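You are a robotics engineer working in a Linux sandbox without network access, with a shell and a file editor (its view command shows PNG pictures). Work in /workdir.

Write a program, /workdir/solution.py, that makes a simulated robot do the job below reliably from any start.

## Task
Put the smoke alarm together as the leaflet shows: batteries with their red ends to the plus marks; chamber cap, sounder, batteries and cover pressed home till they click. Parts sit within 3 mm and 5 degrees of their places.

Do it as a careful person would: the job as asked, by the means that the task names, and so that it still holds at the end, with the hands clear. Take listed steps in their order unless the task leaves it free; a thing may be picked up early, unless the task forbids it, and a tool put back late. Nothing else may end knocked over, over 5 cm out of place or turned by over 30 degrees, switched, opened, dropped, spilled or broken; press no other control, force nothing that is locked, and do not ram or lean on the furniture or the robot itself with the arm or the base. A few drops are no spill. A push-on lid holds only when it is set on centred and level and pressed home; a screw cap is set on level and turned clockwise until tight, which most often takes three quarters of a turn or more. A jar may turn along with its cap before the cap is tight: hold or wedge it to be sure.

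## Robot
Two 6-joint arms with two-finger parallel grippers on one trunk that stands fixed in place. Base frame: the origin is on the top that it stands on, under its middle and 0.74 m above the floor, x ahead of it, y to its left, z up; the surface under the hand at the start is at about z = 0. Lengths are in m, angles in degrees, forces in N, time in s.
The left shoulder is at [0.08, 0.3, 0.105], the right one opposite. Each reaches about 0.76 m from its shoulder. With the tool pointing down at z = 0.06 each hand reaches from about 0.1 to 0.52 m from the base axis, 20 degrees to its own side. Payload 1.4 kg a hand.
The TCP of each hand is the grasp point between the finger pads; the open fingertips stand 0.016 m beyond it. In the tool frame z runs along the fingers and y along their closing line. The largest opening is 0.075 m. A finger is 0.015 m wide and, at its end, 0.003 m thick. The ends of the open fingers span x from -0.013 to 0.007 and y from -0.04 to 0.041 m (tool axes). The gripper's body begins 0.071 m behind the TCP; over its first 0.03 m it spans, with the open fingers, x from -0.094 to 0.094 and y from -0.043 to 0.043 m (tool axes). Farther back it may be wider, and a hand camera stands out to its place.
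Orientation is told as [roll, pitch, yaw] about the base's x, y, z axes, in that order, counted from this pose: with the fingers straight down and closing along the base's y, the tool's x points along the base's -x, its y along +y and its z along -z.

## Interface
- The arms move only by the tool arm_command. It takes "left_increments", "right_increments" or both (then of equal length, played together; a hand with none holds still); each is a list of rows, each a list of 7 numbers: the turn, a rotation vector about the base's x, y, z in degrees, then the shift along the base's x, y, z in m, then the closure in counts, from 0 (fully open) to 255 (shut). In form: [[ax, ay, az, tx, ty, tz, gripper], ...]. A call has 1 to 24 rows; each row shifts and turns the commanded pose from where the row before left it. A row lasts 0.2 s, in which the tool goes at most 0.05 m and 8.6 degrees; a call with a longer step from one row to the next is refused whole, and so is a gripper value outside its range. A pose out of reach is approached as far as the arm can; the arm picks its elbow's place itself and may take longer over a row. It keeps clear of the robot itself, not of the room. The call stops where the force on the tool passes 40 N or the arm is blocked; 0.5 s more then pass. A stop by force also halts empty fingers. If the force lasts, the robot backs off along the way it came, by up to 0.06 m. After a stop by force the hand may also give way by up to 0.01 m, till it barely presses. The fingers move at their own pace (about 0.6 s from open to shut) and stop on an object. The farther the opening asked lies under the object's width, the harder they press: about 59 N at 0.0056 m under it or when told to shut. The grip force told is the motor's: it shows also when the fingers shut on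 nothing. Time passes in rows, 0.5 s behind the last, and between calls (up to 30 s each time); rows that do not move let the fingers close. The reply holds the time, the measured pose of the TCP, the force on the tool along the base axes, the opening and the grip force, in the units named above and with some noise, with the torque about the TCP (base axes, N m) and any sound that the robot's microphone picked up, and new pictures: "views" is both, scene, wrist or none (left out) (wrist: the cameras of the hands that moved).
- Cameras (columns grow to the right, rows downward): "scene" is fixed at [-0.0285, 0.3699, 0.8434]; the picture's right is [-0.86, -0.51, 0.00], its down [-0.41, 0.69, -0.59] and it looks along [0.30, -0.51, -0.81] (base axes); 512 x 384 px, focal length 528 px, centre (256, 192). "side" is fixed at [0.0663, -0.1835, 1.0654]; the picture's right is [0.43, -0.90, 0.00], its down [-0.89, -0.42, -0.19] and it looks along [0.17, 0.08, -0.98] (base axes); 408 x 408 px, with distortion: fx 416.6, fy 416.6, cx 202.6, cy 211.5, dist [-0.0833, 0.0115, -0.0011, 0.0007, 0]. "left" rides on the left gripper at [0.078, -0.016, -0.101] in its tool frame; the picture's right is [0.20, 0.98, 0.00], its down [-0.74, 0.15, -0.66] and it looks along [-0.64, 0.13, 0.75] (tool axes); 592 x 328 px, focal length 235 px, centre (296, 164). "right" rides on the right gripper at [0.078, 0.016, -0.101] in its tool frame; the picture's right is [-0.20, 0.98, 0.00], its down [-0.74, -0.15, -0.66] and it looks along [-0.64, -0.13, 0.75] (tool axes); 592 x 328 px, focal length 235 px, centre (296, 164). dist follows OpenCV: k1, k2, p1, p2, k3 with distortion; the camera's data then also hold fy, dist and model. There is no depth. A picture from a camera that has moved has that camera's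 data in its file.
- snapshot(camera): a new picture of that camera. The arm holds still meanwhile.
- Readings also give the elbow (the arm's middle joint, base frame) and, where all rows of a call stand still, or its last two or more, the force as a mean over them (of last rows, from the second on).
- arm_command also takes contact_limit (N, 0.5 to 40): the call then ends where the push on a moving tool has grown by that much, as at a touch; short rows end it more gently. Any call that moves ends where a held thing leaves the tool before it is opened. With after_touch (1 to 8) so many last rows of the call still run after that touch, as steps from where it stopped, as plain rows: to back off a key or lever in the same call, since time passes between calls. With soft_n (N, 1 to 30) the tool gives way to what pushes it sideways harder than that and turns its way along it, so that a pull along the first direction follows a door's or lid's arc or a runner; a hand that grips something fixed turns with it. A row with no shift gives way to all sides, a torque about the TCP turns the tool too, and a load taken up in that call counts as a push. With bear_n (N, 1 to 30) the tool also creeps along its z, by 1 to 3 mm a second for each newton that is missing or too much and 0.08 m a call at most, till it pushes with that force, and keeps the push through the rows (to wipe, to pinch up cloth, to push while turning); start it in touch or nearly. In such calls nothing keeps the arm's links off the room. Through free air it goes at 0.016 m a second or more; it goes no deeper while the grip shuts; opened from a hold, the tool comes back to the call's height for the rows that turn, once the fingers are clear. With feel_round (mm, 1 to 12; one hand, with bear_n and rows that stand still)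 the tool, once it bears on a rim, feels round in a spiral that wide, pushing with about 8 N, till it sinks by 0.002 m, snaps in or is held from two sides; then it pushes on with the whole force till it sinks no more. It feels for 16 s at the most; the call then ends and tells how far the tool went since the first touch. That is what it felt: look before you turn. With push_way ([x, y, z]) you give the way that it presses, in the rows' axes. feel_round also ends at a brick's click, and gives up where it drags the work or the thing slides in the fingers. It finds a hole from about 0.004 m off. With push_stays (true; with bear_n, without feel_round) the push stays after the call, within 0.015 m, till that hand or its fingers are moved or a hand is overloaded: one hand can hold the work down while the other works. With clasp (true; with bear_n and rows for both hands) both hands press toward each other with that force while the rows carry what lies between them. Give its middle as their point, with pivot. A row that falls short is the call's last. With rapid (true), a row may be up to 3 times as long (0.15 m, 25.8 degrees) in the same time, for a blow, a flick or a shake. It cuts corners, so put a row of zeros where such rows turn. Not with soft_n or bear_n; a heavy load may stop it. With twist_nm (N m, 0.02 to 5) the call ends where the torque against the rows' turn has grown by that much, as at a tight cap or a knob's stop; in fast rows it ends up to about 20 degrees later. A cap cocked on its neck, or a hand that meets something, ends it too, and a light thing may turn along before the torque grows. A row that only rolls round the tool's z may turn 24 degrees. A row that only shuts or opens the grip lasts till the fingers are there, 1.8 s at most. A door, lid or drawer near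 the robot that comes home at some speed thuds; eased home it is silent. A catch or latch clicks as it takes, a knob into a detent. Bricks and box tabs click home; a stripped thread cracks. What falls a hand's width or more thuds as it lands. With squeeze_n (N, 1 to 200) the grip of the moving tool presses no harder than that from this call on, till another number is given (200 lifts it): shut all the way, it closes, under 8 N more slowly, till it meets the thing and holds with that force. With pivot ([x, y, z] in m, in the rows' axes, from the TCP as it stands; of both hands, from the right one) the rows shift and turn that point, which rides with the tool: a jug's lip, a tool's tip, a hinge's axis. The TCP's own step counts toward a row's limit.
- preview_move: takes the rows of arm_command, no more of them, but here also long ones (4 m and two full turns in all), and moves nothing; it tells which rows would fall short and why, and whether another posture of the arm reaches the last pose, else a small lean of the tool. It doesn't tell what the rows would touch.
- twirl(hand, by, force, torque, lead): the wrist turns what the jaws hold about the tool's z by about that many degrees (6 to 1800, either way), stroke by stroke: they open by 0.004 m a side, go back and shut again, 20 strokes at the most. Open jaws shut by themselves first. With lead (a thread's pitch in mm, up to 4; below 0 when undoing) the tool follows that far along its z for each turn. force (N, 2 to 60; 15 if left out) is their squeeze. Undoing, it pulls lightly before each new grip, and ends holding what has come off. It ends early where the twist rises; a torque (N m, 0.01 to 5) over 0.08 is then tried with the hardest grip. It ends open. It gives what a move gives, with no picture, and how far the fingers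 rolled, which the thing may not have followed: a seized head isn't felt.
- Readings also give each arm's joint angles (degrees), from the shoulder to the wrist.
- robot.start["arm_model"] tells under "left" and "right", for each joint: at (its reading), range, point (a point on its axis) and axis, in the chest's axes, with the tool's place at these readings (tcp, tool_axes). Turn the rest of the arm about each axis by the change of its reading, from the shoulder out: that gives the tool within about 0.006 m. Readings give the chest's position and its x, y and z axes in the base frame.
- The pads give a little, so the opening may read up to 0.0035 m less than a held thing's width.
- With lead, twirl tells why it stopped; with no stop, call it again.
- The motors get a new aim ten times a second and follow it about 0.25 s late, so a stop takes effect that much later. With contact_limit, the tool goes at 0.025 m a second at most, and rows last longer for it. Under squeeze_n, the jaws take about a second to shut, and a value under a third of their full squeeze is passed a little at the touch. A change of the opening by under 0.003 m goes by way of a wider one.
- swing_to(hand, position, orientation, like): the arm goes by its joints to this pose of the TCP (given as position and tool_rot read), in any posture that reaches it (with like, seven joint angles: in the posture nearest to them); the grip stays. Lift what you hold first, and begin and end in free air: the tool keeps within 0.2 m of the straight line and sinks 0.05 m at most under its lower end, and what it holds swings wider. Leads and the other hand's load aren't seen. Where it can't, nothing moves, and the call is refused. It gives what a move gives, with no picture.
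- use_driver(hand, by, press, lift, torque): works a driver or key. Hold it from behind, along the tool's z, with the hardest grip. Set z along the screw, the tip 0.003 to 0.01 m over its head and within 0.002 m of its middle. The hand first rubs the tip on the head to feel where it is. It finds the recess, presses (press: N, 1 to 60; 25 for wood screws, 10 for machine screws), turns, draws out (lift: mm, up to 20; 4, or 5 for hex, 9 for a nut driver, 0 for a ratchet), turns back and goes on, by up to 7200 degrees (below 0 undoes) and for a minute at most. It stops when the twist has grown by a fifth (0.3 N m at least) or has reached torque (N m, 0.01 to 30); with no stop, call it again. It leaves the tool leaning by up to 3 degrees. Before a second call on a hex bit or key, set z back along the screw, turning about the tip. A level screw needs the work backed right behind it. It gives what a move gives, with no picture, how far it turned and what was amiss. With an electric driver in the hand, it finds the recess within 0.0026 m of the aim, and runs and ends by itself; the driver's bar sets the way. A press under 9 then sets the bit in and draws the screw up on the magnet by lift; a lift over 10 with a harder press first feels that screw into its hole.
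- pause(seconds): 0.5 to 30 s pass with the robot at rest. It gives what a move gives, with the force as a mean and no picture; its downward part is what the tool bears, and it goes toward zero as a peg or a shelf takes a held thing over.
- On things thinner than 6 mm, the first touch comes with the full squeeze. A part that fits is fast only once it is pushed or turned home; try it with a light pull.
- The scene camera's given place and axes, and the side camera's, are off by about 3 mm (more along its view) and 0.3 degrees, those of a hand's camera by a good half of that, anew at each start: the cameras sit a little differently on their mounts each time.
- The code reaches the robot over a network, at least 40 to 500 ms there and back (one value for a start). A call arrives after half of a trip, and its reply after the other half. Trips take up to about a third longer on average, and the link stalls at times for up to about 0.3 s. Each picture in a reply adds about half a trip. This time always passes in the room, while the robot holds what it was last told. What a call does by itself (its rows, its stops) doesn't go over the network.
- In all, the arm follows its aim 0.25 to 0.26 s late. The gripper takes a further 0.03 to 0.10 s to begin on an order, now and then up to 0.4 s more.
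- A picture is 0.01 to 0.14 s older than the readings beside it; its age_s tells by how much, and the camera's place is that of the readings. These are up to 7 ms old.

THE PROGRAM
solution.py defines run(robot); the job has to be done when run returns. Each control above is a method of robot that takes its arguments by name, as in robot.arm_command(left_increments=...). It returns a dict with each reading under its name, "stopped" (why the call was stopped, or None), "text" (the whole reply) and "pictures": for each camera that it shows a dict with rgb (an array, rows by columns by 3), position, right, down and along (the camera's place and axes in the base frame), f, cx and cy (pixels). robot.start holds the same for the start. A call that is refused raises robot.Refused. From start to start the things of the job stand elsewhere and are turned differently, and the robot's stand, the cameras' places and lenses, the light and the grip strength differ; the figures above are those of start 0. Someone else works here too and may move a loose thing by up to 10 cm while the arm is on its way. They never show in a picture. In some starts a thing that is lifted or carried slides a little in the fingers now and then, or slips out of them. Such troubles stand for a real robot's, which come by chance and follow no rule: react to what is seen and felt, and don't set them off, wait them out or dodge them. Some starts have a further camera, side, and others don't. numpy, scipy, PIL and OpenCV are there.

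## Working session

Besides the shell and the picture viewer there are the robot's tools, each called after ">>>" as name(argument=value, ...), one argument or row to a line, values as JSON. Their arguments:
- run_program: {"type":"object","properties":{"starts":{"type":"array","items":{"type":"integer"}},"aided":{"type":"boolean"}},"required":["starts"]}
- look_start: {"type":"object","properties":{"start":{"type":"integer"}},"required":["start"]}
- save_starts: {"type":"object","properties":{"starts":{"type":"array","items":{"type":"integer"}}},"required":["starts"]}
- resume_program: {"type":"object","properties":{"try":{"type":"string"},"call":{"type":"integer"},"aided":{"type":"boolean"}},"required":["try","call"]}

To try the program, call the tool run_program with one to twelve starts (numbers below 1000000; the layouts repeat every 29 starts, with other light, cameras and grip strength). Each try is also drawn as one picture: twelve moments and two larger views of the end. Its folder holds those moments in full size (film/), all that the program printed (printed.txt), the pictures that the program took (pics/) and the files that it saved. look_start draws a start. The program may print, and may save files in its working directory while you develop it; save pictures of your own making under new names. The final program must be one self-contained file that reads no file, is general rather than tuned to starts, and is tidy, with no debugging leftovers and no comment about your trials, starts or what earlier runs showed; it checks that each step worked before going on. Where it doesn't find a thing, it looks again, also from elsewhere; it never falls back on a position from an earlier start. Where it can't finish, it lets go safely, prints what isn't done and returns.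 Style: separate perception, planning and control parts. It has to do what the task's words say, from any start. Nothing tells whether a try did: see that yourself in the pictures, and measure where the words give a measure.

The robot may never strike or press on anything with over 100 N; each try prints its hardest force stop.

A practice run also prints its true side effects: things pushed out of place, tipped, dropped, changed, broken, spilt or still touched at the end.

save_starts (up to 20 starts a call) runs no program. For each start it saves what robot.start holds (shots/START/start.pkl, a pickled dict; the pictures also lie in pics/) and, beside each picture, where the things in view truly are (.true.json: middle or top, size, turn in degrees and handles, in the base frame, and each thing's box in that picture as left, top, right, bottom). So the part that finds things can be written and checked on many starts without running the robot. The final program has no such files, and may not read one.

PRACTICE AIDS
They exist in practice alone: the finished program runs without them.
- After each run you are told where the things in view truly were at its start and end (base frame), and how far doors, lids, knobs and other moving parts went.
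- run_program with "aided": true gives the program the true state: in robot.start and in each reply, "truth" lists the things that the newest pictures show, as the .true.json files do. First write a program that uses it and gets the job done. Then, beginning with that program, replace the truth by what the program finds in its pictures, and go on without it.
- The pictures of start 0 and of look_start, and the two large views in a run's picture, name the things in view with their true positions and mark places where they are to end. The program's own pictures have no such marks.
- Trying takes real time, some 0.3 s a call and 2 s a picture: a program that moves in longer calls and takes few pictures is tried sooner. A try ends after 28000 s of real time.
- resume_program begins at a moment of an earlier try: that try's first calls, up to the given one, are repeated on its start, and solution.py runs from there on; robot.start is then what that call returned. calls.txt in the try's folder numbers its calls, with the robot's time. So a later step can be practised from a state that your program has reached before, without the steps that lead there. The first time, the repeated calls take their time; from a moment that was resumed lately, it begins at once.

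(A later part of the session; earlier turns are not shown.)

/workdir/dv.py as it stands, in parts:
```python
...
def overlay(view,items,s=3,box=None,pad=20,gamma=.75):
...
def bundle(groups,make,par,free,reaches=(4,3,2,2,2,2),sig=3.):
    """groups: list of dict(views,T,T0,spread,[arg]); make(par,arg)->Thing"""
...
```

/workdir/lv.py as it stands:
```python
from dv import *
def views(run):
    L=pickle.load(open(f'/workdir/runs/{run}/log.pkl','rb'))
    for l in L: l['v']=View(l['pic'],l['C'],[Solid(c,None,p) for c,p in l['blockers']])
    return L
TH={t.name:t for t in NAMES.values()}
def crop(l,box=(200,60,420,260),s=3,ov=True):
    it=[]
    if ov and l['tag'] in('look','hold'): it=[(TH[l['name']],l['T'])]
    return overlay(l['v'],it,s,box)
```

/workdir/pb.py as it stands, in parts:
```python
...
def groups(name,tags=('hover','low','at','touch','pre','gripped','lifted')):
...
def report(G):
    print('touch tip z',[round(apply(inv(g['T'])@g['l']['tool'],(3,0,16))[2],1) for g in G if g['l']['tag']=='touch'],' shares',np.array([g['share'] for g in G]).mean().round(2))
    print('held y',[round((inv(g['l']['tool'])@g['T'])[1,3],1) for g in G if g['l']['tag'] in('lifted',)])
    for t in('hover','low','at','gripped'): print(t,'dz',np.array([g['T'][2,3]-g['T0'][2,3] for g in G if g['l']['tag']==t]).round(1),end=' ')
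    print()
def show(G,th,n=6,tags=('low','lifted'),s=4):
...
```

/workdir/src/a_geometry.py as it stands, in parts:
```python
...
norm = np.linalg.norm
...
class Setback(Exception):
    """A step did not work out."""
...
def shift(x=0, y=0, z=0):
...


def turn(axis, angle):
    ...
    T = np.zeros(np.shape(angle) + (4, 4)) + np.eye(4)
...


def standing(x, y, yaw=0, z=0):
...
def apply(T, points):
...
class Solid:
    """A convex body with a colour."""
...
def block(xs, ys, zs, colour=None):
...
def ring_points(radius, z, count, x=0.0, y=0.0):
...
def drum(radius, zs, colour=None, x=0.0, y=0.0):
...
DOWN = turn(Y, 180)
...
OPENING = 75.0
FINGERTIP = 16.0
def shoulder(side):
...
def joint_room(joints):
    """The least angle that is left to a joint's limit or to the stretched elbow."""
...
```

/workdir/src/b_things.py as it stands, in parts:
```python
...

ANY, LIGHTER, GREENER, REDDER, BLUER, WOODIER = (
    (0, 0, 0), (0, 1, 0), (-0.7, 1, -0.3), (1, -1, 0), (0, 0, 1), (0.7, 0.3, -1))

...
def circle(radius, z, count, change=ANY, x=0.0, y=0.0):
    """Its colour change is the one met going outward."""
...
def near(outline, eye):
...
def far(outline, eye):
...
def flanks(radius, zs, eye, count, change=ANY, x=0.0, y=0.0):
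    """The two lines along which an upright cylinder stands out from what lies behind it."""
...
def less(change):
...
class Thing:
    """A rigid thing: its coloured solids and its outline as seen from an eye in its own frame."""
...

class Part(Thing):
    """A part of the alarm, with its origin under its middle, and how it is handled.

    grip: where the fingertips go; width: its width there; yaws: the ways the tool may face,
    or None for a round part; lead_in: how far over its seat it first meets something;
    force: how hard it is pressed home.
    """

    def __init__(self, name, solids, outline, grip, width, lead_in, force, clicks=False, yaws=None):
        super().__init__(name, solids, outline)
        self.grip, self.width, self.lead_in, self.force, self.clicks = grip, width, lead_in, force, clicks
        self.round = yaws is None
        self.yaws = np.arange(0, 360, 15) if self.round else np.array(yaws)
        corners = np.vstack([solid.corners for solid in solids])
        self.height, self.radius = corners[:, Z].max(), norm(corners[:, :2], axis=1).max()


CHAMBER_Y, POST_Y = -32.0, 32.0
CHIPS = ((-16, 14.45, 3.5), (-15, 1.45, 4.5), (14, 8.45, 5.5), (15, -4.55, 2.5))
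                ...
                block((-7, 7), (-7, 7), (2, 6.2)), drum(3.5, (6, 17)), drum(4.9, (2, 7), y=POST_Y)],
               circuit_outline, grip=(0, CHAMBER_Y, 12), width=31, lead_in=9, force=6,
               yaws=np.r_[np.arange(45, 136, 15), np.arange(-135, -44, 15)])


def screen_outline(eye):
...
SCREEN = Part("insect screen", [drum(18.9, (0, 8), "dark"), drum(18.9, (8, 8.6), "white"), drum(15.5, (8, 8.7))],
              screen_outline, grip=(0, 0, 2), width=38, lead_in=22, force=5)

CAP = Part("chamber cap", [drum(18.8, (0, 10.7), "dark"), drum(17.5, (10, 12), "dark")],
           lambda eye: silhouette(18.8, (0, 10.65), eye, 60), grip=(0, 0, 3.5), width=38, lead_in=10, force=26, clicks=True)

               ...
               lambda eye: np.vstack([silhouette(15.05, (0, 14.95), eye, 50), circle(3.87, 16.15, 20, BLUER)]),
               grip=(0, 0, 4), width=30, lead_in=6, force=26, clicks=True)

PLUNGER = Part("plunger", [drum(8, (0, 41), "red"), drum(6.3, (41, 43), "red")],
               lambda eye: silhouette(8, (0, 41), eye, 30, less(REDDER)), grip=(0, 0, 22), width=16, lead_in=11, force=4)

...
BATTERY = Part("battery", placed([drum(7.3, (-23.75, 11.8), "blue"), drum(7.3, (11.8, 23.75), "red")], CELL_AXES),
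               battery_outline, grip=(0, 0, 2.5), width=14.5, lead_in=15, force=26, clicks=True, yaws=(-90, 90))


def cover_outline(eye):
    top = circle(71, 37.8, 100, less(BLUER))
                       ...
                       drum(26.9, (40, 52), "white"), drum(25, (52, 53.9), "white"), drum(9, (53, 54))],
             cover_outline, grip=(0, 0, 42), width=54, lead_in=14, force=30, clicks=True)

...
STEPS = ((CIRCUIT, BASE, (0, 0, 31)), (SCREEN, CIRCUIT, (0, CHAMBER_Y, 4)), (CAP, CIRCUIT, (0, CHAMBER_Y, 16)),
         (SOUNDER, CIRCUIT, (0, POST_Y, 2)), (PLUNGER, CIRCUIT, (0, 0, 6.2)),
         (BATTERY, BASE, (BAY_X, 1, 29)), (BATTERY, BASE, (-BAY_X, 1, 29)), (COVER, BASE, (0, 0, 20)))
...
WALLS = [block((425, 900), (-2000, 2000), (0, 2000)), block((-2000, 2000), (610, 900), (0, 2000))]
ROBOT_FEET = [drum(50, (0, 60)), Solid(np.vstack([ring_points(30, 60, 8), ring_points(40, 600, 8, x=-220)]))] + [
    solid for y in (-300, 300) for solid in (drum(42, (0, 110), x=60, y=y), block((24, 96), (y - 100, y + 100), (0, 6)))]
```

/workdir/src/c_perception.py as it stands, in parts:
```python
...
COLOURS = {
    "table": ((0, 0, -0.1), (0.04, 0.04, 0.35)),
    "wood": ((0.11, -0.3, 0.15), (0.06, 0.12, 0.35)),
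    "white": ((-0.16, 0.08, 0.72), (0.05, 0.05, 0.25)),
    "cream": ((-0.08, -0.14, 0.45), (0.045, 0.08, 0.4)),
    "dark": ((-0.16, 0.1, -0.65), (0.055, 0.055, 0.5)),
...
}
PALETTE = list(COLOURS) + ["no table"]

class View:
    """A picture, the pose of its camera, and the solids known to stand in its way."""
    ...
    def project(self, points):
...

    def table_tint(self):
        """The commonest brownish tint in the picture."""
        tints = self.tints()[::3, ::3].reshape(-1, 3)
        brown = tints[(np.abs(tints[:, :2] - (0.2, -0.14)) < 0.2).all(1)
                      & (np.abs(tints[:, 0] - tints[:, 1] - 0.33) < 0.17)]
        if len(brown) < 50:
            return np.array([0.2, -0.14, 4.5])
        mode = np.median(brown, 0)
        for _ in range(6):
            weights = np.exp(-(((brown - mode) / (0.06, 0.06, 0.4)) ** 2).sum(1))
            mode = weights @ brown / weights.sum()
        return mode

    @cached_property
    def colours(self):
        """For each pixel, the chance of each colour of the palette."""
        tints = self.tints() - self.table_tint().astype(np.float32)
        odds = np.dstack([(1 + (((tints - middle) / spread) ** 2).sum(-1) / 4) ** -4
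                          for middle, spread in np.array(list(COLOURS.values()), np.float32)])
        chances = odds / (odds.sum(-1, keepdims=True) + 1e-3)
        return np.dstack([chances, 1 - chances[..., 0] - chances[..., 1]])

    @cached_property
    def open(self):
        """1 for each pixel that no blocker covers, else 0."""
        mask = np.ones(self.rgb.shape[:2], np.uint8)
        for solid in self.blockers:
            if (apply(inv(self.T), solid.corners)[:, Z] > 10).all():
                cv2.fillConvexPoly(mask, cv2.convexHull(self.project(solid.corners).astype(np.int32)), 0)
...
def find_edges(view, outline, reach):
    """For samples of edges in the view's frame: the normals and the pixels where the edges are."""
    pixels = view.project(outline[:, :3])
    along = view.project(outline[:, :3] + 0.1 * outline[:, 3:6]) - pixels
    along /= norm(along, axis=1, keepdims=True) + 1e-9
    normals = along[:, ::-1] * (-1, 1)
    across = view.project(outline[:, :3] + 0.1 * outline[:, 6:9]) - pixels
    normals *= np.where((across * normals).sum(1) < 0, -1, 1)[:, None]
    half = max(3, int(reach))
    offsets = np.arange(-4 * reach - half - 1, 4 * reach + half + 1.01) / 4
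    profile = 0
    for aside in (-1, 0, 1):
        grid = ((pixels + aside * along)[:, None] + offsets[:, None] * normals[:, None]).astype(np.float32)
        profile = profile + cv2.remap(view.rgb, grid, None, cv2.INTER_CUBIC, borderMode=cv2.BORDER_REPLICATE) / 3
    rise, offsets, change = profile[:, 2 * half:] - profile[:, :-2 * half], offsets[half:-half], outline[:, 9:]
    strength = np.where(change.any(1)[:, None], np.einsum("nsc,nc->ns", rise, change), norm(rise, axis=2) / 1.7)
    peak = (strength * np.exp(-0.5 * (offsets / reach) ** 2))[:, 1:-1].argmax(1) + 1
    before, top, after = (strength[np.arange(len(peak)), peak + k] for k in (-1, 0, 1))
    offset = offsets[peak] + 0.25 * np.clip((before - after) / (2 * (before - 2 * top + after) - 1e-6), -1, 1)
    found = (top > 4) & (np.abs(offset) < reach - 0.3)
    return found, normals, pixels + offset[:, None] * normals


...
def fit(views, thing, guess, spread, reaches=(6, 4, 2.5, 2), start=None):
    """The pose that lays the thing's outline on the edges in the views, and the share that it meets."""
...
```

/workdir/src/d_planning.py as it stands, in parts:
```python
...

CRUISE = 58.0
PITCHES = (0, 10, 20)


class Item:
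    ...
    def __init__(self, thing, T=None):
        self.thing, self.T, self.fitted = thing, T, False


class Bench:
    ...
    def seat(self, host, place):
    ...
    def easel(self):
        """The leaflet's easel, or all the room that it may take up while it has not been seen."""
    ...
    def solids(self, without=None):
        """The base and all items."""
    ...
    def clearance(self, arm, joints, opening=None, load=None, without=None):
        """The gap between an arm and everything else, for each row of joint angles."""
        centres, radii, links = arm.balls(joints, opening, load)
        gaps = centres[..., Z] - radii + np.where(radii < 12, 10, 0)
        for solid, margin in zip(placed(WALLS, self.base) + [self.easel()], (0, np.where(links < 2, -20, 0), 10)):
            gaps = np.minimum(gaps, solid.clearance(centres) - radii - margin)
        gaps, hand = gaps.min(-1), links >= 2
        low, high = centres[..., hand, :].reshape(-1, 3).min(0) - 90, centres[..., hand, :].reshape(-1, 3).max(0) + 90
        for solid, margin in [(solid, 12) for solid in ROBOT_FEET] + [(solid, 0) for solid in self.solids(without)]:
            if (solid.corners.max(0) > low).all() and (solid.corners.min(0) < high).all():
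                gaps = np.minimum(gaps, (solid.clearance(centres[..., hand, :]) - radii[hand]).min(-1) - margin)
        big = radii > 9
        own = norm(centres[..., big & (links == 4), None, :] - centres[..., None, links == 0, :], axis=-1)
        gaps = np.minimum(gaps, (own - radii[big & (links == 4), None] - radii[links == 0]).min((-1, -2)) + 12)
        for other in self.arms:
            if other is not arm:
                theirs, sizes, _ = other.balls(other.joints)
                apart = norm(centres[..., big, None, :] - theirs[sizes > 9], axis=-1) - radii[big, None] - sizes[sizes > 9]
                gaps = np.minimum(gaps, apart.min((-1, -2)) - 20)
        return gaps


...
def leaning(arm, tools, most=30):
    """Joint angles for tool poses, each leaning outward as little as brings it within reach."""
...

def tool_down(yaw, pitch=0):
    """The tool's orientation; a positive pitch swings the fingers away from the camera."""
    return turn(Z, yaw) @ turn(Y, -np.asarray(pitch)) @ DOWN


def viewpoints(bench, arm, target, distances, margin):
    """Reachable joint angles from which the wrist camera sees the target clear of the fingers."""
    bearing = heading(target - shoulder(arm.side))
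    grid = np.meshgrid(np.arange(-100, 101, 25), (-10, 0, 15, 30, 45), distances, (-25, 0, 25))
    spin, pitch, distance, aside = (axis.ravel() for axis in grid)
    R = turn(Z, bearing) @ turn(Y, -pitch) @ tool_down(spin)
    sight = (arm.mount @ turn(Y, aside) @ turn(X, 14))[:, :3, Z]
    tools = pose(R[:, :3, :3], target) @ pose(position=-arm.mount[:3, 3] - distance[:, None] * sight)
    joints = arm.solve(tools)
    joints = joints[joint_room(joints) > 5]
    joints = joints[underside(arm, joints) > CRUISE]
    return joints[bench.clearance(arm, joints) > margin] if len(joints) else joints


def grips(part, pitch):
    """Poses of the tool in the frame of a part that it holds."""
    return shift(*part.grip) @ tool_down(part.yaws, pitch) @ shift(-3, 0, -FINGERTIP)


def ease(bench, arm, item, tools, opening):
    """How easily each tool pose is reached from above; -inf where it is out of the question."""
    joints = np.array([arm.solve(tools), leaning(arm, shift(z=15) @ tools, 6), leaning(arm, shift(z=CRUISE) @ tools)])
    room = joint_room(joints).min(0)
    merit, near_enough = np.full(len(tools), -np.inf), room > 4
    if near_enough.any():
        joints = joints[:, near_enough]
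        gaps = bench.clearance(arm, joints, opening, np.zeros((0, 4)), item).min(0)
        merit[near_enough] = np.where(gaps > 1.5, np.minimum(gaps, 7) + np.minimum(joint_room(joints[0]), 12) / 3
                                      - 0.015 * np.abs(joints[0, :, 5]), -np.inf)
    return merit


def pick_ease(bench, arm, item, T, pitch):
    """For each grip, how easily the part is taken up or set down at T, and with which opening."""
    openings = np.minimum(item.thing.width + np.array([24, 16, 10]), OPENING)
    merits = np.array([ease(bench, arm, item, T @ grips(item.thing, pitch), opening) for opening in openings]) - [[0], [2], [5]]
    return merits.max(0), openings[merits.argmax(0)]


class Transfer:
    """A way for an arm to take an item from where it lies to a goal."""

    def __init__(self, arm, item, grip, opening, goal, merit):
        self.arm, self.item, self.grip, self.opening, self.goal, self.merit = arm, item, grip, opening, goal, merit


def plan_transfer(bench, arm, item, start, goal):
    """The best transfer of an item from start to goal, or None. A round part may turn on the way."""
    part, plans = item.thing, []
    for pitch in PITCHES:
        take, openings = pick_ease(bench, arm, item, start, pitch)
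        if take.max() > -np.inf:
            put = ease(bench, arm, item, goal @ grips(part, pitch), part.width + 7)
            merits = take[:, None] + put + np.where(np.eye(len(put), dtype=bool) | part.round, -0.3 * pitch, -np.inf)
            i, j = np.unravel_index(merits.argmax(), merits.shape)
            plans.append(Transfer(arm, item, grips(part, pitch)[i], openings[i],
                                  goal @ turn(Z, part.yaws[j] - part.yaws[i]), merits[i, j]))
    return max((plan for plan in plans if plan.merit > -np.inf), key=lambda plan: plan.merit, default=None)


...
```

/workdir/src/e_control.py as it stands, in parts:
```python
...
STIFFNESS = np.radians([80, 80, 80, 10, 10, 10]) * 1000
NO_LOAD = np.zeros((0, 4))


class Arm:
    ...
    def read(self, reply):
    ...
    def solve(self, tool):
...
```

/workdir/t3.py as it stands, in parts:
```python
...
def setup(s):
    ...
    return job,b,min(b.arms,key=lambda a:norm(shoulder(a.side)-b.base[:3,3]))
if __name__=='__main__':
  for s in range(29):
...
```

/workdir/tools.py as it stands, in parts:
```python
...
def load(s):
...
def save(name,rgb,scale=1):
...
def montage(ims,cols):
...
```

View /workdir/tmp/a.png

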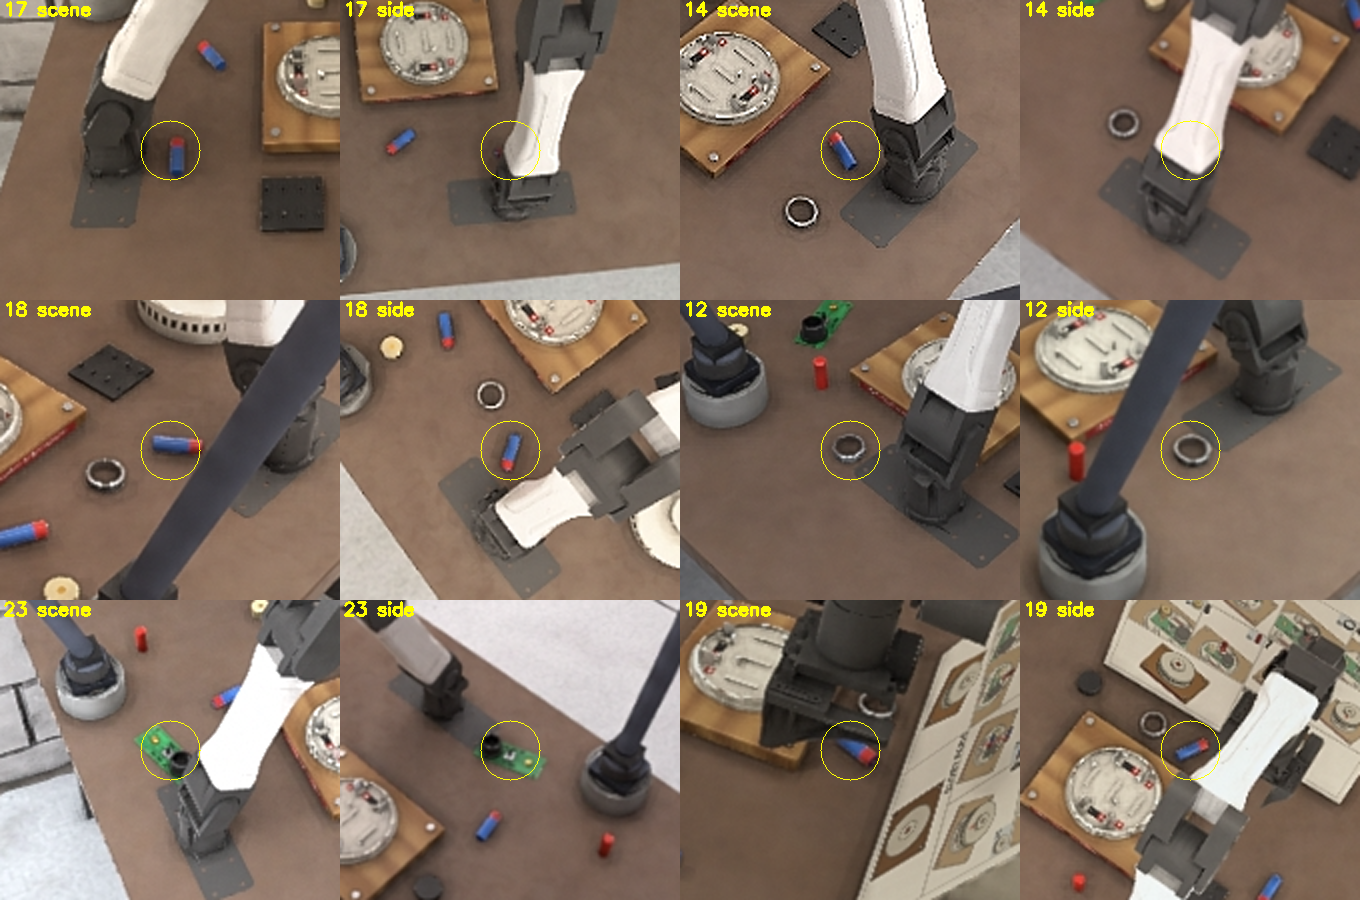

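```bash
cd /workdir; python3 - <<'E'
import re
p='src/b_things.py';s=open(p).read()
a=s.index('class Part(Thing):');b=s.index('CHAMBER_Y, POST_Y')
s=s[:a]+'''def tool_down(yaw, pitch=0):
    """The tool's orientation; a positive pitch swings the fingers away from the camera."""
    return turn(Z, yaw) @ turn(Y, -np.asarray(pitch)) @ DOWN


class Grip:
    """A way to hold a part: where the fingertips go, how wide it is there, and how the tool stands.

    A rough grip serves only to move the part to another place on the table.
    """

    def __init__(self, tips, width, yaw, pitch, rough):
        self.tips, self.width, self.rough = np.array(tips, float), width, rough
        self.T = shift(*tips) @ tool_down(yaw, pitch) @ shift(-3, 0, -FINGERTIP)
        self.cost = 0.3 * abs(pitch) + 2 * rough


def grips(tips, width, yaws=(0,), rough=False):
    return [Grip(tips, width, yaw, pitch, rough or abs(pitch) > 20) for yaw in yaws for pitch in range(-30, 31, 10)]


class Part(Thing):
    """A part of the alarm, with its origin under its middle, and how it is handled.

    lead_in: how far over its seat it first meets something; force: how hard it is pressed home.
    """

    def __init__(self, name, solids, outline, grips, lead_in, force, clicks=False, round=True):
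        super().__init__(name, solids, outline)
        self.grips, self.lead_in, self.force, self.clicks, self.round = grips, lead_in, force, clicks, round
        self.spins = turn(Z, np.arange(0, 360, 15 if round else 360))
        corners = np.vstack([solid.corners for solid in solids])
        self.height, self.radius = corners[:, Z].max(), norm(corners[:, :2], axis=1).max()


'''+s[b:]
s=s.replace('''circuit_outline, grip=(0, CHAMBER_Y, 12), width=31, lead_in=9, force=6,
               yaws=np.r_[np.arange(45, 136, 15), np.arange(-135, -44, 15)])''','''circuit_outline,
               grips((0, CHAMBER_Y, 12), 31, np.r_[45:136:15, -135:-44:15])
               + grips((0, CHAMBER_Y, 18), 31, np.r_[-30:31:15, 150:211:15], rough=True),
               lead_in=9, force=6, round=False)''')
s=s.replace('screen_outline, grip=(0, 0, 2), width=38, lead_in=22','screen_outline, grips((0, 0, 2), 38), lead_in=22')
s=s.replace('grip=(0, 0, 3.5), width=38,','grips((0, 0, 3.5), 38),').replace('grip=(0, 0, 4), width=30,','grips((0, 0, 4), 30),').replace('grip=(0, 0, 22), width=16,','grips((0, 0, 22), 16),')
s=s.replace('battery_outline, grip=(0, 0, 2.5), width=14.5, lead_in=15, force=26, clicks=True, yaws=(-90, 90))','''battery_outline,
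               grips((0, 0, 2.5), 14.5, (-90, 90)) + grips((0, -1, 3), 50, (0, 180), rough=True)
               + grips((0, -13, 2.5), 14.5, (-90, 90), rough=True) + grips((0, 13, 2.5), 14.5, (-90, 90), rough=True),
               lead_in=15, force=26, clicks=True, round=False)''')
s=s.replace('grip=(0, 0, 42), width=54,','grips((0, 0, 42), 54),')
a=s.index('ROBOT_FEET = [')
s=s[:a]+'''ROBOT_FEET = [drum(60, (0, 70)), Solid(np.vstack([ring_points(42, 60, 8), ring_points(52, 600, 8, x=-220)]))] + [
    solid for y in (-300, 300) for solid in (drum(44, (0, 110), x=60, y=y), block((24, 96), (y - 100, y + 100), (0, 2)))]
'''
open(p,'w').write(s)

p='src/d_planning.py';s=open(p).read()
s=s.replace('PITCHES = (0, 10, 20)\n','')
s=s.replace('''        for solid, margin in [(solid, 12) for solid in ROBOT_FEET] + [(solid, 0) for solid in self.solids(without)]:
''','''        for solid in ROBOT_FEET + self.solids(without):
''').replace('- radii[hand]).min(-1) - margin)','- radii[hand]).min(-1))')
a=s.index('def tool_down');b=s.index('def viewpoints')
s=s[:a]+s[b:]
a=s.index('def grips(part, pitch)')
s=s[:a]+'''def ease(bench, arm, item, tools, opening):
    """How easily each tool pose is reached from above; -inf where it is out of the question."""
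    merit = np.full(len(tools), -np.inf)
    joints = arm.solve(tools)
    for rise, lean in ((0, 0), (15, 6), (CRUISE, 30)):
        chosen = np.flatnonzero(merit > -np.inf if rise else joint_room(joints) > 3)
        if len(chosen):
            above = leaning(arm, shift(z=rise) @ tools[chosen], lean)
            gaps = bench.clearance(arm, np.nan_to_num(above), opening, NO_LOAD, item)
            rating = np.minimum(gaps, 7) + np.minimum(joint_room(joints[chosen]), 12) / 3 - 0.015 * np.abs(joints[chosen, 5])
            rating[(gaps < 1.5) | (joint_room(above) <= 3)] = -np.inf
            merit[chosen] = np.minimum(merit[chosen], rating) if rise else rating
    return merit


def best_spin(bench, arm, item, T, grip, rooms):
    """The merit, pose and opening with which a part at T is best taken up or let go."""
    best = (-np.inf, T, 0)
    for room in rooms:
        opening, poses = min(grip.width + room, OPENING), T @ item.thing.spins
        merits = ease(bench, arm, item, poses @ grip.T, opening) - (rooms[0] - room) / 3
        for failed in item.failures:
            merits -= 12 * np.exp(-(norm(arm.solve(poses @ grip.T) - failed, axis=1) / 15) ** 2)
        k = np.argmax(np.nan_to_num(merits, nan=-np.inf))
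        best = max(best, (merits[k], poses[k], opening), key=lambda choice: choice[0])
        if best[0] > 7:
            break
    return best


class Transfer:
    """A way for an arm to take an item from where it lies to a goal."""

    def __init__(self, arm, item, grip, start, opening, merit, goal=None):
        self.arm, self.item, self.grip, self.start, self.opening = arm, item, grip, start, opening
        self.merit, self.goal = merit, goal


def plan_picks(bench, arm, item, T, rough):
    """The ways to take up an item that lies at T, best first."""
    picks = []
    for grip in item.thing.grips:
        if rough or not grip.rough:
            merit, start, opening = best_spin(bench, arm, item, T, grip, (24, 16, 10))
            picks += [Transfer(arm, item, grip, start, opening, merit - grip.cost)] * bool(merit > -np.inf)
    return sorted(picks, key=lambda pick: -pick.merit)


def plan_transfer(bench, picks, goal):
    """The best of the picks that also lets the item be put at the goal, or None."""
    best = None
    for pick in picks:
        if best is None or pick.merit + 11 > best.merit:
            merit, T, _ = best_spin(bench, pick.arm, pick.item, goal, pick.grip, (7,))
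            if merit > -np.inf and (best is None or pick.merit + merit > best.merit):
                best = Transfer(pick.arm, pick.item, pick.grip, pick.start, pick.opening, pick.merit + merit, T)
    return best


def free_spots(bench, arm, item):
    """Places on the table near the base with room for an item, those best in the arm's reach first."""
    x, y = (axis.ravel() for axis in np.meshgrid(np.arange(-280, 141, 35), np.arange(-420, 421, 35)))
    spots = apply(bench.base, np.c_[x, y, np.full(len(x), 3)])
    room = np.min([solid.clearance(spots) for solid in bench.solids(item) + ROBOT_FEET + [bench.easel()]], 0) - item.thing.radius
    cost = (np.abs(norm((spots - shoulder(arm.side))[:, :2], axis=1) - 300) + 0.4 * norm(spots - item.T[:3, 3], axis=1)
            - 2 * np.minimum(room, 40))
    return [spot[:2] for spot, free in zip(spots[np.argsort(cost)], room[np.argsort(cost)]) if free > 15]


def plan_relay(bench, arm, item, seat):
    """A transfer by either arm to a place from which the given arm can take the item to its seat."""
    picks = [pick for carrier in bench.arms for pick in plan_picks(bench, carrier, item, item.T, True)]
    for pick in picks:
        pick.merit += 4 * (pick.arm is arm)
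    picks = sorted(picks, key=lambda pick: -pick.merit)[:6]
    plans = []
    for spot in free_spots(bench, arm, item)[:30] if picks else []:
        for yaw in [0] if item.thing.round else range(0, 360, 45):
            T = standing(*spot, yaw)
            first = plan_transfer(bench, picks, T)
            second = first and plan_transfer(bench, plan_picks(bench, arm, item, T, False)[:3], seat)
            plans += [(first.merit + second.merit, first)] if second else []
        if len(plans) > 1:
            break
    if not plans:
        raise Setback("the %s is out of reach" % item.thing.name)
    return max(plans, key=lambda plan: plan[0])[1]
'''
s=s.replace('self.thing, self.T, self.fitted = thing, T, False','self.thing, self.T, self.fitted, self.failures = thing, T, False, []')
s=s.replace('CRUISE = 58.0\n','CRUISE = 58.0\nNO_LOAD = np.zeros((0, 4))\n')
open(p,'w').write(s)
p='src/e_control.py';s=open(p).read();s=s.replace('NO_LOAD = np.zeros((0, 4))\n','');open(p,'w').write(s)
E
cat > t.py <<'E'
from t3 import *
desc=lambda p:'%d%s%s'%(round(np.degrees(np.arcsin(-p.grip.T[2,0]))),'e' if p.grip.width==50 else '','r' if p.grip.rough else '')
for s in map(int,sys.argv[1:]) if sys.argv[1:] else range(29):
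    job,b,a=setup(s);o=[];t0=time.time()
    for part,host,place in STEPS:
        its=[i for i in b.items if i.thing is part and not i.fitted]
        if not its: o.append('?');continue
        it=its[0];seat=b.seat(host,place);p=plan_transfer(b,plan_picks(b,a,it,it.T,False),seat)
        if p: o.append('%s/%.0f'%(desc(p),p.merit))
        else:
            try: p=plan_relay(b,a,it,seat);o.append('R%s%s/%.0f'%('m' if p.arm is a else 'h',desc(p),p.merit))
            except Setback as e: o.append('FAIL')
        it.T=seat;it.fitted=True
    print(s,a.name,*o,'%.1fs'%(time.time()-t0))
E
python3 t.py
```

```text
0 right 0/21 -10/14 0/20 0/18 0/18 0/16 20/10 20/13 2.5s
1 right 0/20 0/16 0/20 -20/9 Rh0/22 10/12 Rm-10/22 0/21 5.5s
2 right 0/19 0/17 Rh0/22 0/19 Rh0/22 -10/10 0/16 0/22 4.1s
3 right 0/20 0/17 0/16 0/18 -10/17 0/16 0/9 -10/16 3.6s
4 right -10/16 0/18 0/20 0/14 0/20 0/17 0/16 0/21 1.9s
5 left 0/21 0/18 0/21 0/18 0/21 10/14 Rm0er/21 20/15 4.1s
6 left 0/21 0/18 0/19 0/18 0/21 0/10 0/18 Rh0/22 2.0s
7 left 0/20 0/18 0/17 0/18 0/21 0/11 Rm0er/21 Rh0/21 4.6s
8 right Rh0/22 20/12 0/20 0/19 Rh0/22 10/14 0/16 0/22 10.2s
9 right 10/18 -20/9 -10/16 0/19 Rh0/22 10/14 Rm0/25 0/21 4.8s
10 left 0/21 0/18 0/20 10/13 0/21 0/14 0/17 -10/16 2.2s
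11 right -10/16 0/18 0/21 -20/8 0/20 0/17 0/17 0/20 2.0s
12 right 0/21 0/15 0/21 0/18 0/22 0/17 Rm0/24 0/22 4.3s
13 right 20/14 0/17 Rh0/21 0/19 0/21 0/13 10/14 0/22 2.4s
14 right 0/21 0/17 0/21 0/19 0/21 -10/7 10/14 0/21 1.8s
15 right Rh0/21 0/18 0/21 Rh0/22 -20/13 Rm0/24 0/17 0/22 12.7s
16 right Rh20/15 0/18 0/21 Rh0/22 0/21 0/14 0/17 0/21 12.0s
17 right -20/12 0/17 Rh0/22 0/19 0/20 Rm-30r/11 0/17 0/17 3.8s
18 right Rh0/21 0/18 0/17 -10/13 -20/12 0/17 Rm-20r/14 0/22 14.5s
19 right Rh0/21 0/12 0/17 0/19 0/21 Rm10r/18 0/17 0/22 17.9s
20 left 0/22 0/18 0/21 0/18 0/21 0/17 0/16 0/18 2.2s
21 right Rh0/21 Rh0/22 Rh0/22 0/18 0/21 0/17 Rm0/25 0/21 14.8s
22 right 0/20 0/18 0/21 Rh0/22 0/20 0/16 0/16 0/22 2.7s
23 right 0/17 20/11 0/21 0/19 0/21 0/16 0/17 0/21 2.1s
24 right 0/19 0/15 Rh0/22 0/15 20/15 Rm0/24 Rm10/22 0/22 5.7s
25 right -10/15 -10/14 0/21 0/19 0/21 0/17 0/17 0/21 1.6s
26 left 0/21 0/18 0/21 0/18 0/20 Rh0/22 0/15 -10/16 4.3s
27 right 0/21 -10/13 0/19 0/19 0/20 0/16 Rm0er/21 0/22 4.5s
28 right 0/21 -10/13 0/20 Rh0/22 0/21 0/15 0/16 0/22 3.3s
```

```bash
cd /workdir; cat pb.py; rm -f tmp/a.png; python3 - <<'E'
from lv import *
ims=[]
for s in (4,10,15,1):
    L=pickle.load(open(f'runs/012_start{s}/log.pkl','rb'))
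    for l in L:
        if isinstance(l,dict) and l.get('name') in('insect screen',) and l['tag'] in('hover','at','lifted'):
            v=View(l['pic'],l['tool']@l['mount']);u=v.project(apply(l['T'] if l['tag']!='lifted' else l['tool'],(0,0,5.) if l['tag']!='lifted' else (3,0,13.))).astype(int)
            x,y=np.clip(u,60,(530,268));ims.append(overlay(v,[],3,(x-55,y-50,x+55,y+50)))
save('a.png',montage(ims,3))
E
```

```text
from dv import *
LOGS=[l for s in (4,10,15,1) for l in pickle.load(open(f'runs/012_start{s}/log.pkl','rb')) if not(s==1 and l['name']=='insect screen')]
def groups(name,tags=('hover','low','at','touch','pre','gripped','lifted')):
    G=[];last=None
    for l in LOGS:
        if l['name']!=name: continue
        if l['tag']=='hover': seq=[];G.append(seq)
        seq.append(l)
    out=[]
    for seq in G:
        T=[l for l in seq if l['tag'] in('pre','at','low')][-1]['T']
        for l in seq:
            if l['tag']=='gripped': H=inv(l['tool'])@T
            if l['tag'] not in tags: continue
            v=View(l['pic'],l['tool']@l['mount'],placed(hand_solids(l['opening']),l['tool']))
            T0=l['tool']@H if l['tag']=='lifted' else T
            held=l['tag']=='lifted'
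            out.append(dict(views=[v],T0=T0,T=T0,spread=np.array([6,6,6,2 if held else .4,2 if held else .4,3]),l=l))
    return out
def init(G,th):
    for g in G: g['T'],g['share']=fit(g['views'],th,g['T0'],g['spread'],(12,9,6,4,3) if g['l']['tag']=='hover' else (6,4,3))
def report(G):
    print('touch tip z',[round(apply(inv(g['T'])@g['l']['tool'],(3,0,16))[2],1) for g in G if g['l']['tag']=='touch'],' shares',np.array([g['share'] for g in G]).mean().round(2))
    print('held y',[round((inv(g['l']['tool'])@g['T'])[1,3],1) for g in G if g['l']['tag'] in('lifted',)])
    for t in('hover','low','at','gripped'): print(t,'dz',np.array([g['T'][2,3]-g['T0'][2,3] for g in G if g['l']['tag']==t]).round(1),end=' ')
    print()
def show(G,th,n=6,tags=('low','lifted'),s=4):
    return [overlay(g['views'][0],[(th,g['T'])],s,'auto',10) for g in G if g['l']['tag'] in tags][:n]
```

View /workdir/tmp/a.png

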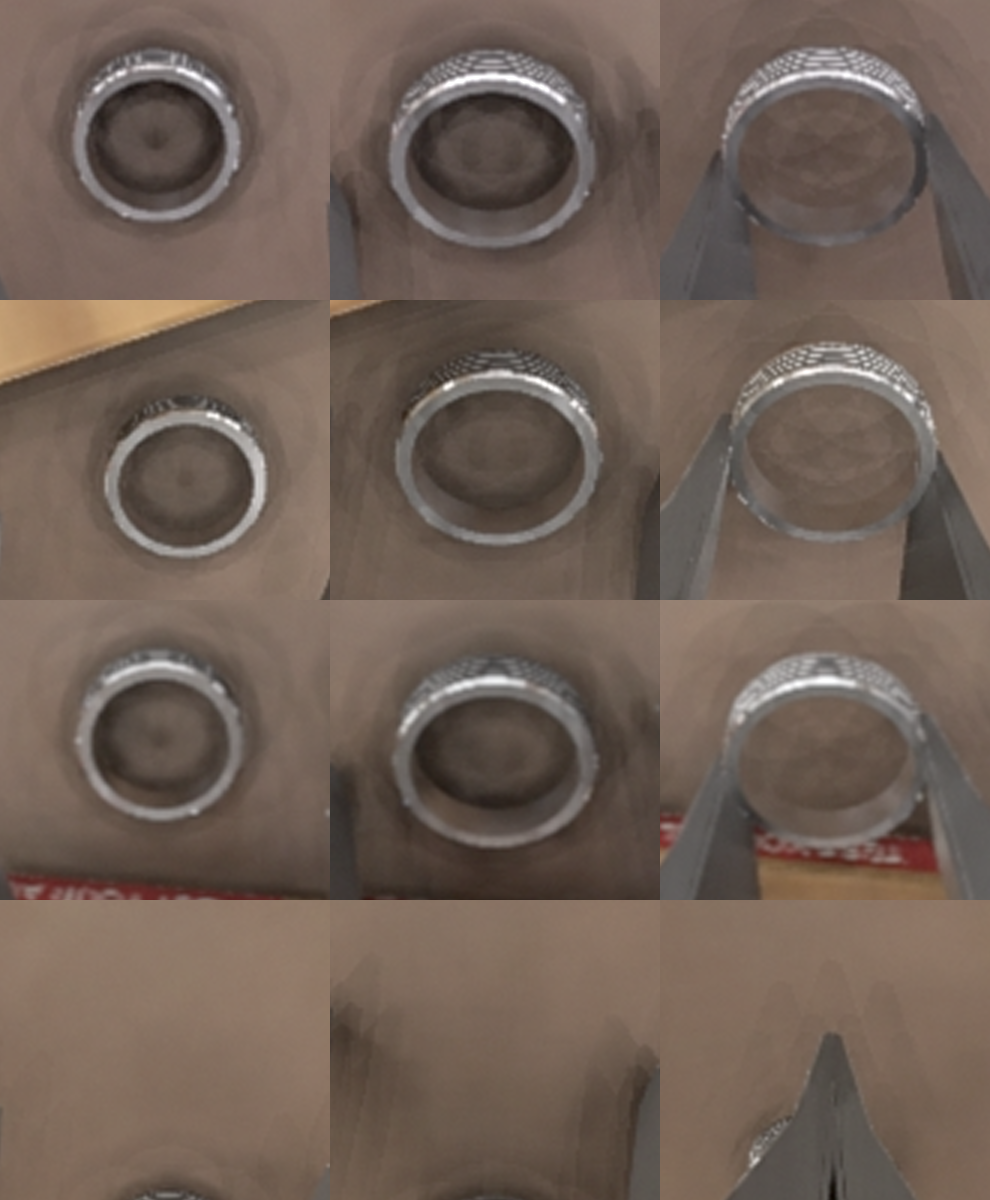

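```bash
cd /workdir; python3 - <<'E'
p='src/c_perception.py';s=open(p).read()
s=s.replace('''    def table_tint(self):''','''    @cached_property
    def table_tint(self):''').replace('self.table_tint()','self.table_tint')
s=s.replace('''    @cached_property
    def colours(self):''','''    @cached_property
    def balanced(self):
        """The picture without its camera's colour cast."""
        red, blue, _ = np.clip(TABLE_TINT - self.table_tint, -0.15, 0.15)
        return self.rgb * np.exp([red, 0, blue], dtype=np.float32)

    @cached_property
    def colours(self):''')
s=s.replace('return np.array([0.2, -0.14, 4.5])','return TABLE_TINT').replace('tints[:, :2] - (0.2, -0.14))','tints[:, :2] - TABLE_TINT[:2])')
s=s.replace('PALETTE = list(COLOURS)','TABLE_TINT = np.array([0.2, -0.14, 4.5])\nPALETTE = list(COLOURS)')
s=s.replace('cv2.remap(view.rgb,','cv2.remap(view.balanced,')
open(p,'w').write(s)
p='src/b_things.py';s=open(p).read()
s=s.replace('''ANY, LIGHTER, GREENER, REDDER, BLUER, WOODIER = (
    (0, 0, 0), (0, 1, 0), (-0.7, 1, -0.3), (1, -1, 0), (0, 0, 1), (0.7, 0.3, -1))''','''ANY, LIGHTER, GREENER, REDDER, BLUER, WOODIER, BROWNER = (
    (0, 0, 0), (0, 1, 0), (-0.7, 1, -0.3), (1, -1, 0), (0, 0, 1), (0.7, 0.3, -1), (0.7, 0, -1))''')
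open(p,'w').write(s)
E
cat > t4.py <<'E'
from pb import *
def make(p,arg=None):
    def o(eye):
        return np.vstack([near(circle(p['rb'],p['zb'],50,BROWNER),eye),far(circle(p['ro'],p['zo'],50,BROWNER),eye),circle(p['ri'],p['zi'],50,less(BROWNER))])
    return Thing('s',[],o)
G=groups('insect screen');par=dict(rb=19,zb=0,ro=19,zo=9.5,ri=16,zi=10);th=make(par)
for g in G:
    v=g['views'][0];best=None
    ray=g['T0'][:3,3]-v.eye;ray/=norm(ray)
    for d in(-8,-4,0,4,8):
        r=fit([v],th,g['T0'],g['spread'],(12,9,6,4,3,2) if g['l']['tag']=='hover' else (5,3,2),shift(*ray*d)@g['T0'])
        if best is None or r[1]>best[1]: best=r
    g['T'],g['share']=best
par=bundle(G,make,par,['rb','ro','zo','zi'],(3,2,2,2,2));report(G)
print([round(g['share'],2) for g in G])
save('a.png',montage(show(G,make(par),9,('hover','at','lifted'),4),3))
E
rm -f tmp/a.png; python3 t4.py
```

```text
3 med 0.136 share 0.89
2 med 0.117 share 0.91
2 med 0.115 share 0.91
2 med 0.117 share 0.91
2 med 0.118 share 0.91
rb=18.97(0.06), ro=18.89(0.05), zo=9.25(0.20), zi=9.53(0.18)
touch tip z [np.float64(-0.8), np.float64(-1.0), np.float64(-0.1)]  shares 0.91
held y [np.float64(-0.4), np.float64(0.5), np.float64(-0.3)]
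hover dz [0.6 1.1 0.3] low dz [0.8 0.9 1.2] at dz [1.1 1.2 1.2] gripped dz [1.1 1.8 3. ] 
[np.float64(0.94), np.float64(0.98), np.float64(0.99), np.float64(0.99), np.float64(0.98), np.float64(0.9), np.float64(0.77), np.float64(0.87), np.float64(0.82), np.float64(0.84), np.float64(0.83), np.float64(0.86), np.float64(0.87), np.float64(0.94), np.float64(0.91), np.float64(0.95), np.float64(0.94), np.float64(0.93), np.float64(0.94), np.float64(0.9), np.float64(0.92)]
```

View /workdir/tmp/a.png

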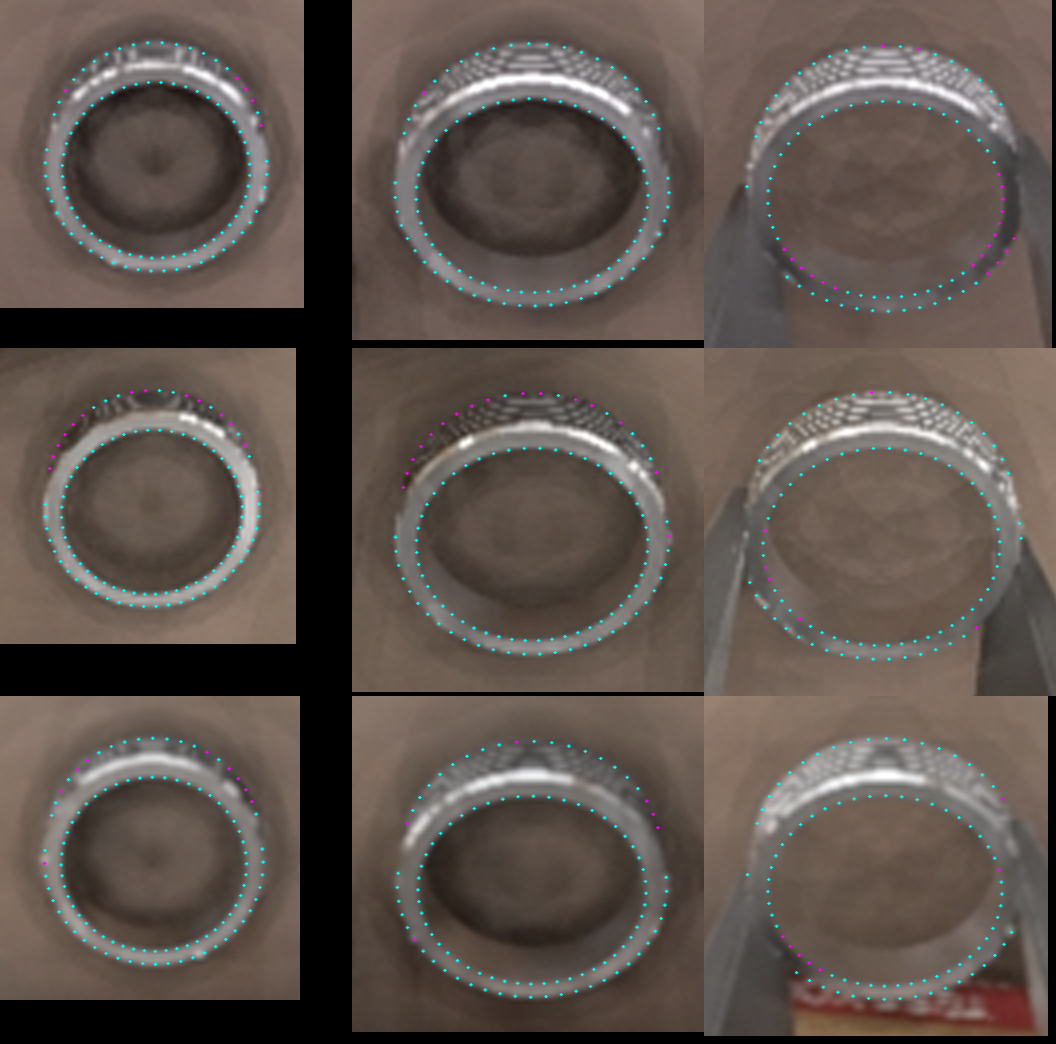

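```bash
cd /workdir; cat > t4.py <<'E'
from pb import *
def multi(G,th):
  for g in G:
    v=g['views'][0];best=None
    ray=g['T0'][:3,3]-v.eye;ray/=norm(ray)
    for d in(-8,-4,0,4,8):
        r=fit([v],th,g['T0'],g['spread'],(12,9,6,4,3,2) if g['l']['tag']=='hover' else (5,3,2),shift(*ray*d)@g['T0'])
        if best is None or r[1]>best[1]: best=r
    g['T'],g['share']=best
if __name__=='__main__':
  for ch in (ANY,LIGHTER,BROWNER,(1.4,0.3,-2),(1.4,0.6,-2),(0.7,.6,-1)):
    def make(p,arg=None):
        def o(eye):
            return np.vstack([near(circle(p['rb'],p['zb'],60,ch),eye),far(circle(p['ro'],p['zo'],60,ch),eye),flanks(p['rb'],(0,10),eye,3,ch)])
        return Thing('s',[],o)
    G=groups('chamber cap');par=dict(rb=18.9,zb=0,ro=18.9,zo=11);multi(G,make(par));print(ch)
    par=bundle(G,make,par,['zo'],(2,2));report(G)
    if ch==(1.4,0.6,-2): save('a.png',montage(show(G,make(par),12,('hover','at','lifted'),4),3))
E
rm -f tmp/a.png; python3 t4.py | sed 's/np.float64//g'
```

```text
(0, 0, 0)
2 med 0.204 share 0.8
2 med 0.191 share 0.81
zo=10.48(0.14)
touch tip z [(0.9), (0.2), (1.7), (1.3)]  shares 0.81
held y [(0.4), (0.6), (-0.6), (-0.5)]
hover dz [4.7 5.1 6.1 3.2] low dz [2.8 3.7 4.5 3.1] at dz [3.  2.8 3.2 2.6] gripped dz [3.6 2.7 4.6 3.2] 
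(0, 1, 0)
2 med 0.181 share 0.71
2 med 0.176 share 0.71
zo=10.95(0.16)
touch tip z [(1.1), (0.7), (1.8), (2.3)]  shares 0.71
held y [(0.5), (0.6), (-0.6), (-0.6)]
hover dz [4.2 4.5 5.7 1.4] low dz [2.2 3.1 4.3 2.1] at dz [1.9 2.3 2.7 1.4] gripped dz [2.6 2.1 3.3 2.3] 
(0.7, 0, -1)
2 med 0.311 share 0.48
2 med 0.312 share 0.48
zo=10.26(0.22)
touch tip z [(1.5), (0.5), (3.9), (-0.5)]  shares 0.48
held y [(0.3), (0.8), (-1.3), (-0.2)]
hover dz [ 2.8 -5.9 -4.6 -1.8] low dz [ 2.5  1.3 -0.5  2.6] at dz [2.2 3.  2.7 4.9] gripped dz [3.7 4.5 3.9 5.2] 
(1.4, 0.3, -2)
2 med 0.292 share 0.77
2 med 0.29 share 0.76
zo=10.79(0.14)
touch tip z [(1.3), (1.4), (2.5), (1.1)]  shares 0.76
held y [(0.5), (0.4), (-1.3), (-0.7)]
hover dz [2.4 0.9 2.  0.5] low dz [2.  1.1 1.  5.4] at dz [2.1 2.5 3.  5.2] gripped dz [2.8 1.9 3.6 3.4] 
(1.4, 0.6, -2)
2 med 0.193 share 0.9
2 med 0.197 share 0.91
zo=10.76(0.13)
touch tip z [(0.4), (0.3), (1.1), (0.1)]  shares 0.91
held y [(0.5), (0.4), (-0.7), (-0.5)]
hover dz [4.2 4.2 4.3 4.9] low dz [3.1 3.  3.8 4. ] at dz [3.1 3.4 3.9 3.8] gripped dz [3.1 3.2 4.3 3.6] 
(0.7, 0.6, -1)
2 med 0.172 share 0.8
2 med 0.168 share 0.8
zo=10.78(0.15)
touch tip z [(0.9), (0.4), (0.9), (1.5)]  shares 0.8
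held y [(0.5), (0.6), (-0.6), (-0.5)]
hover dz [4.2 4.5 4.9 3.3] low dz [2.7 3.2 4.  3.7] at dz [2.4 2.9 3.5 2.1] gripped dz [3.  2.4 4.  2.8] 
```

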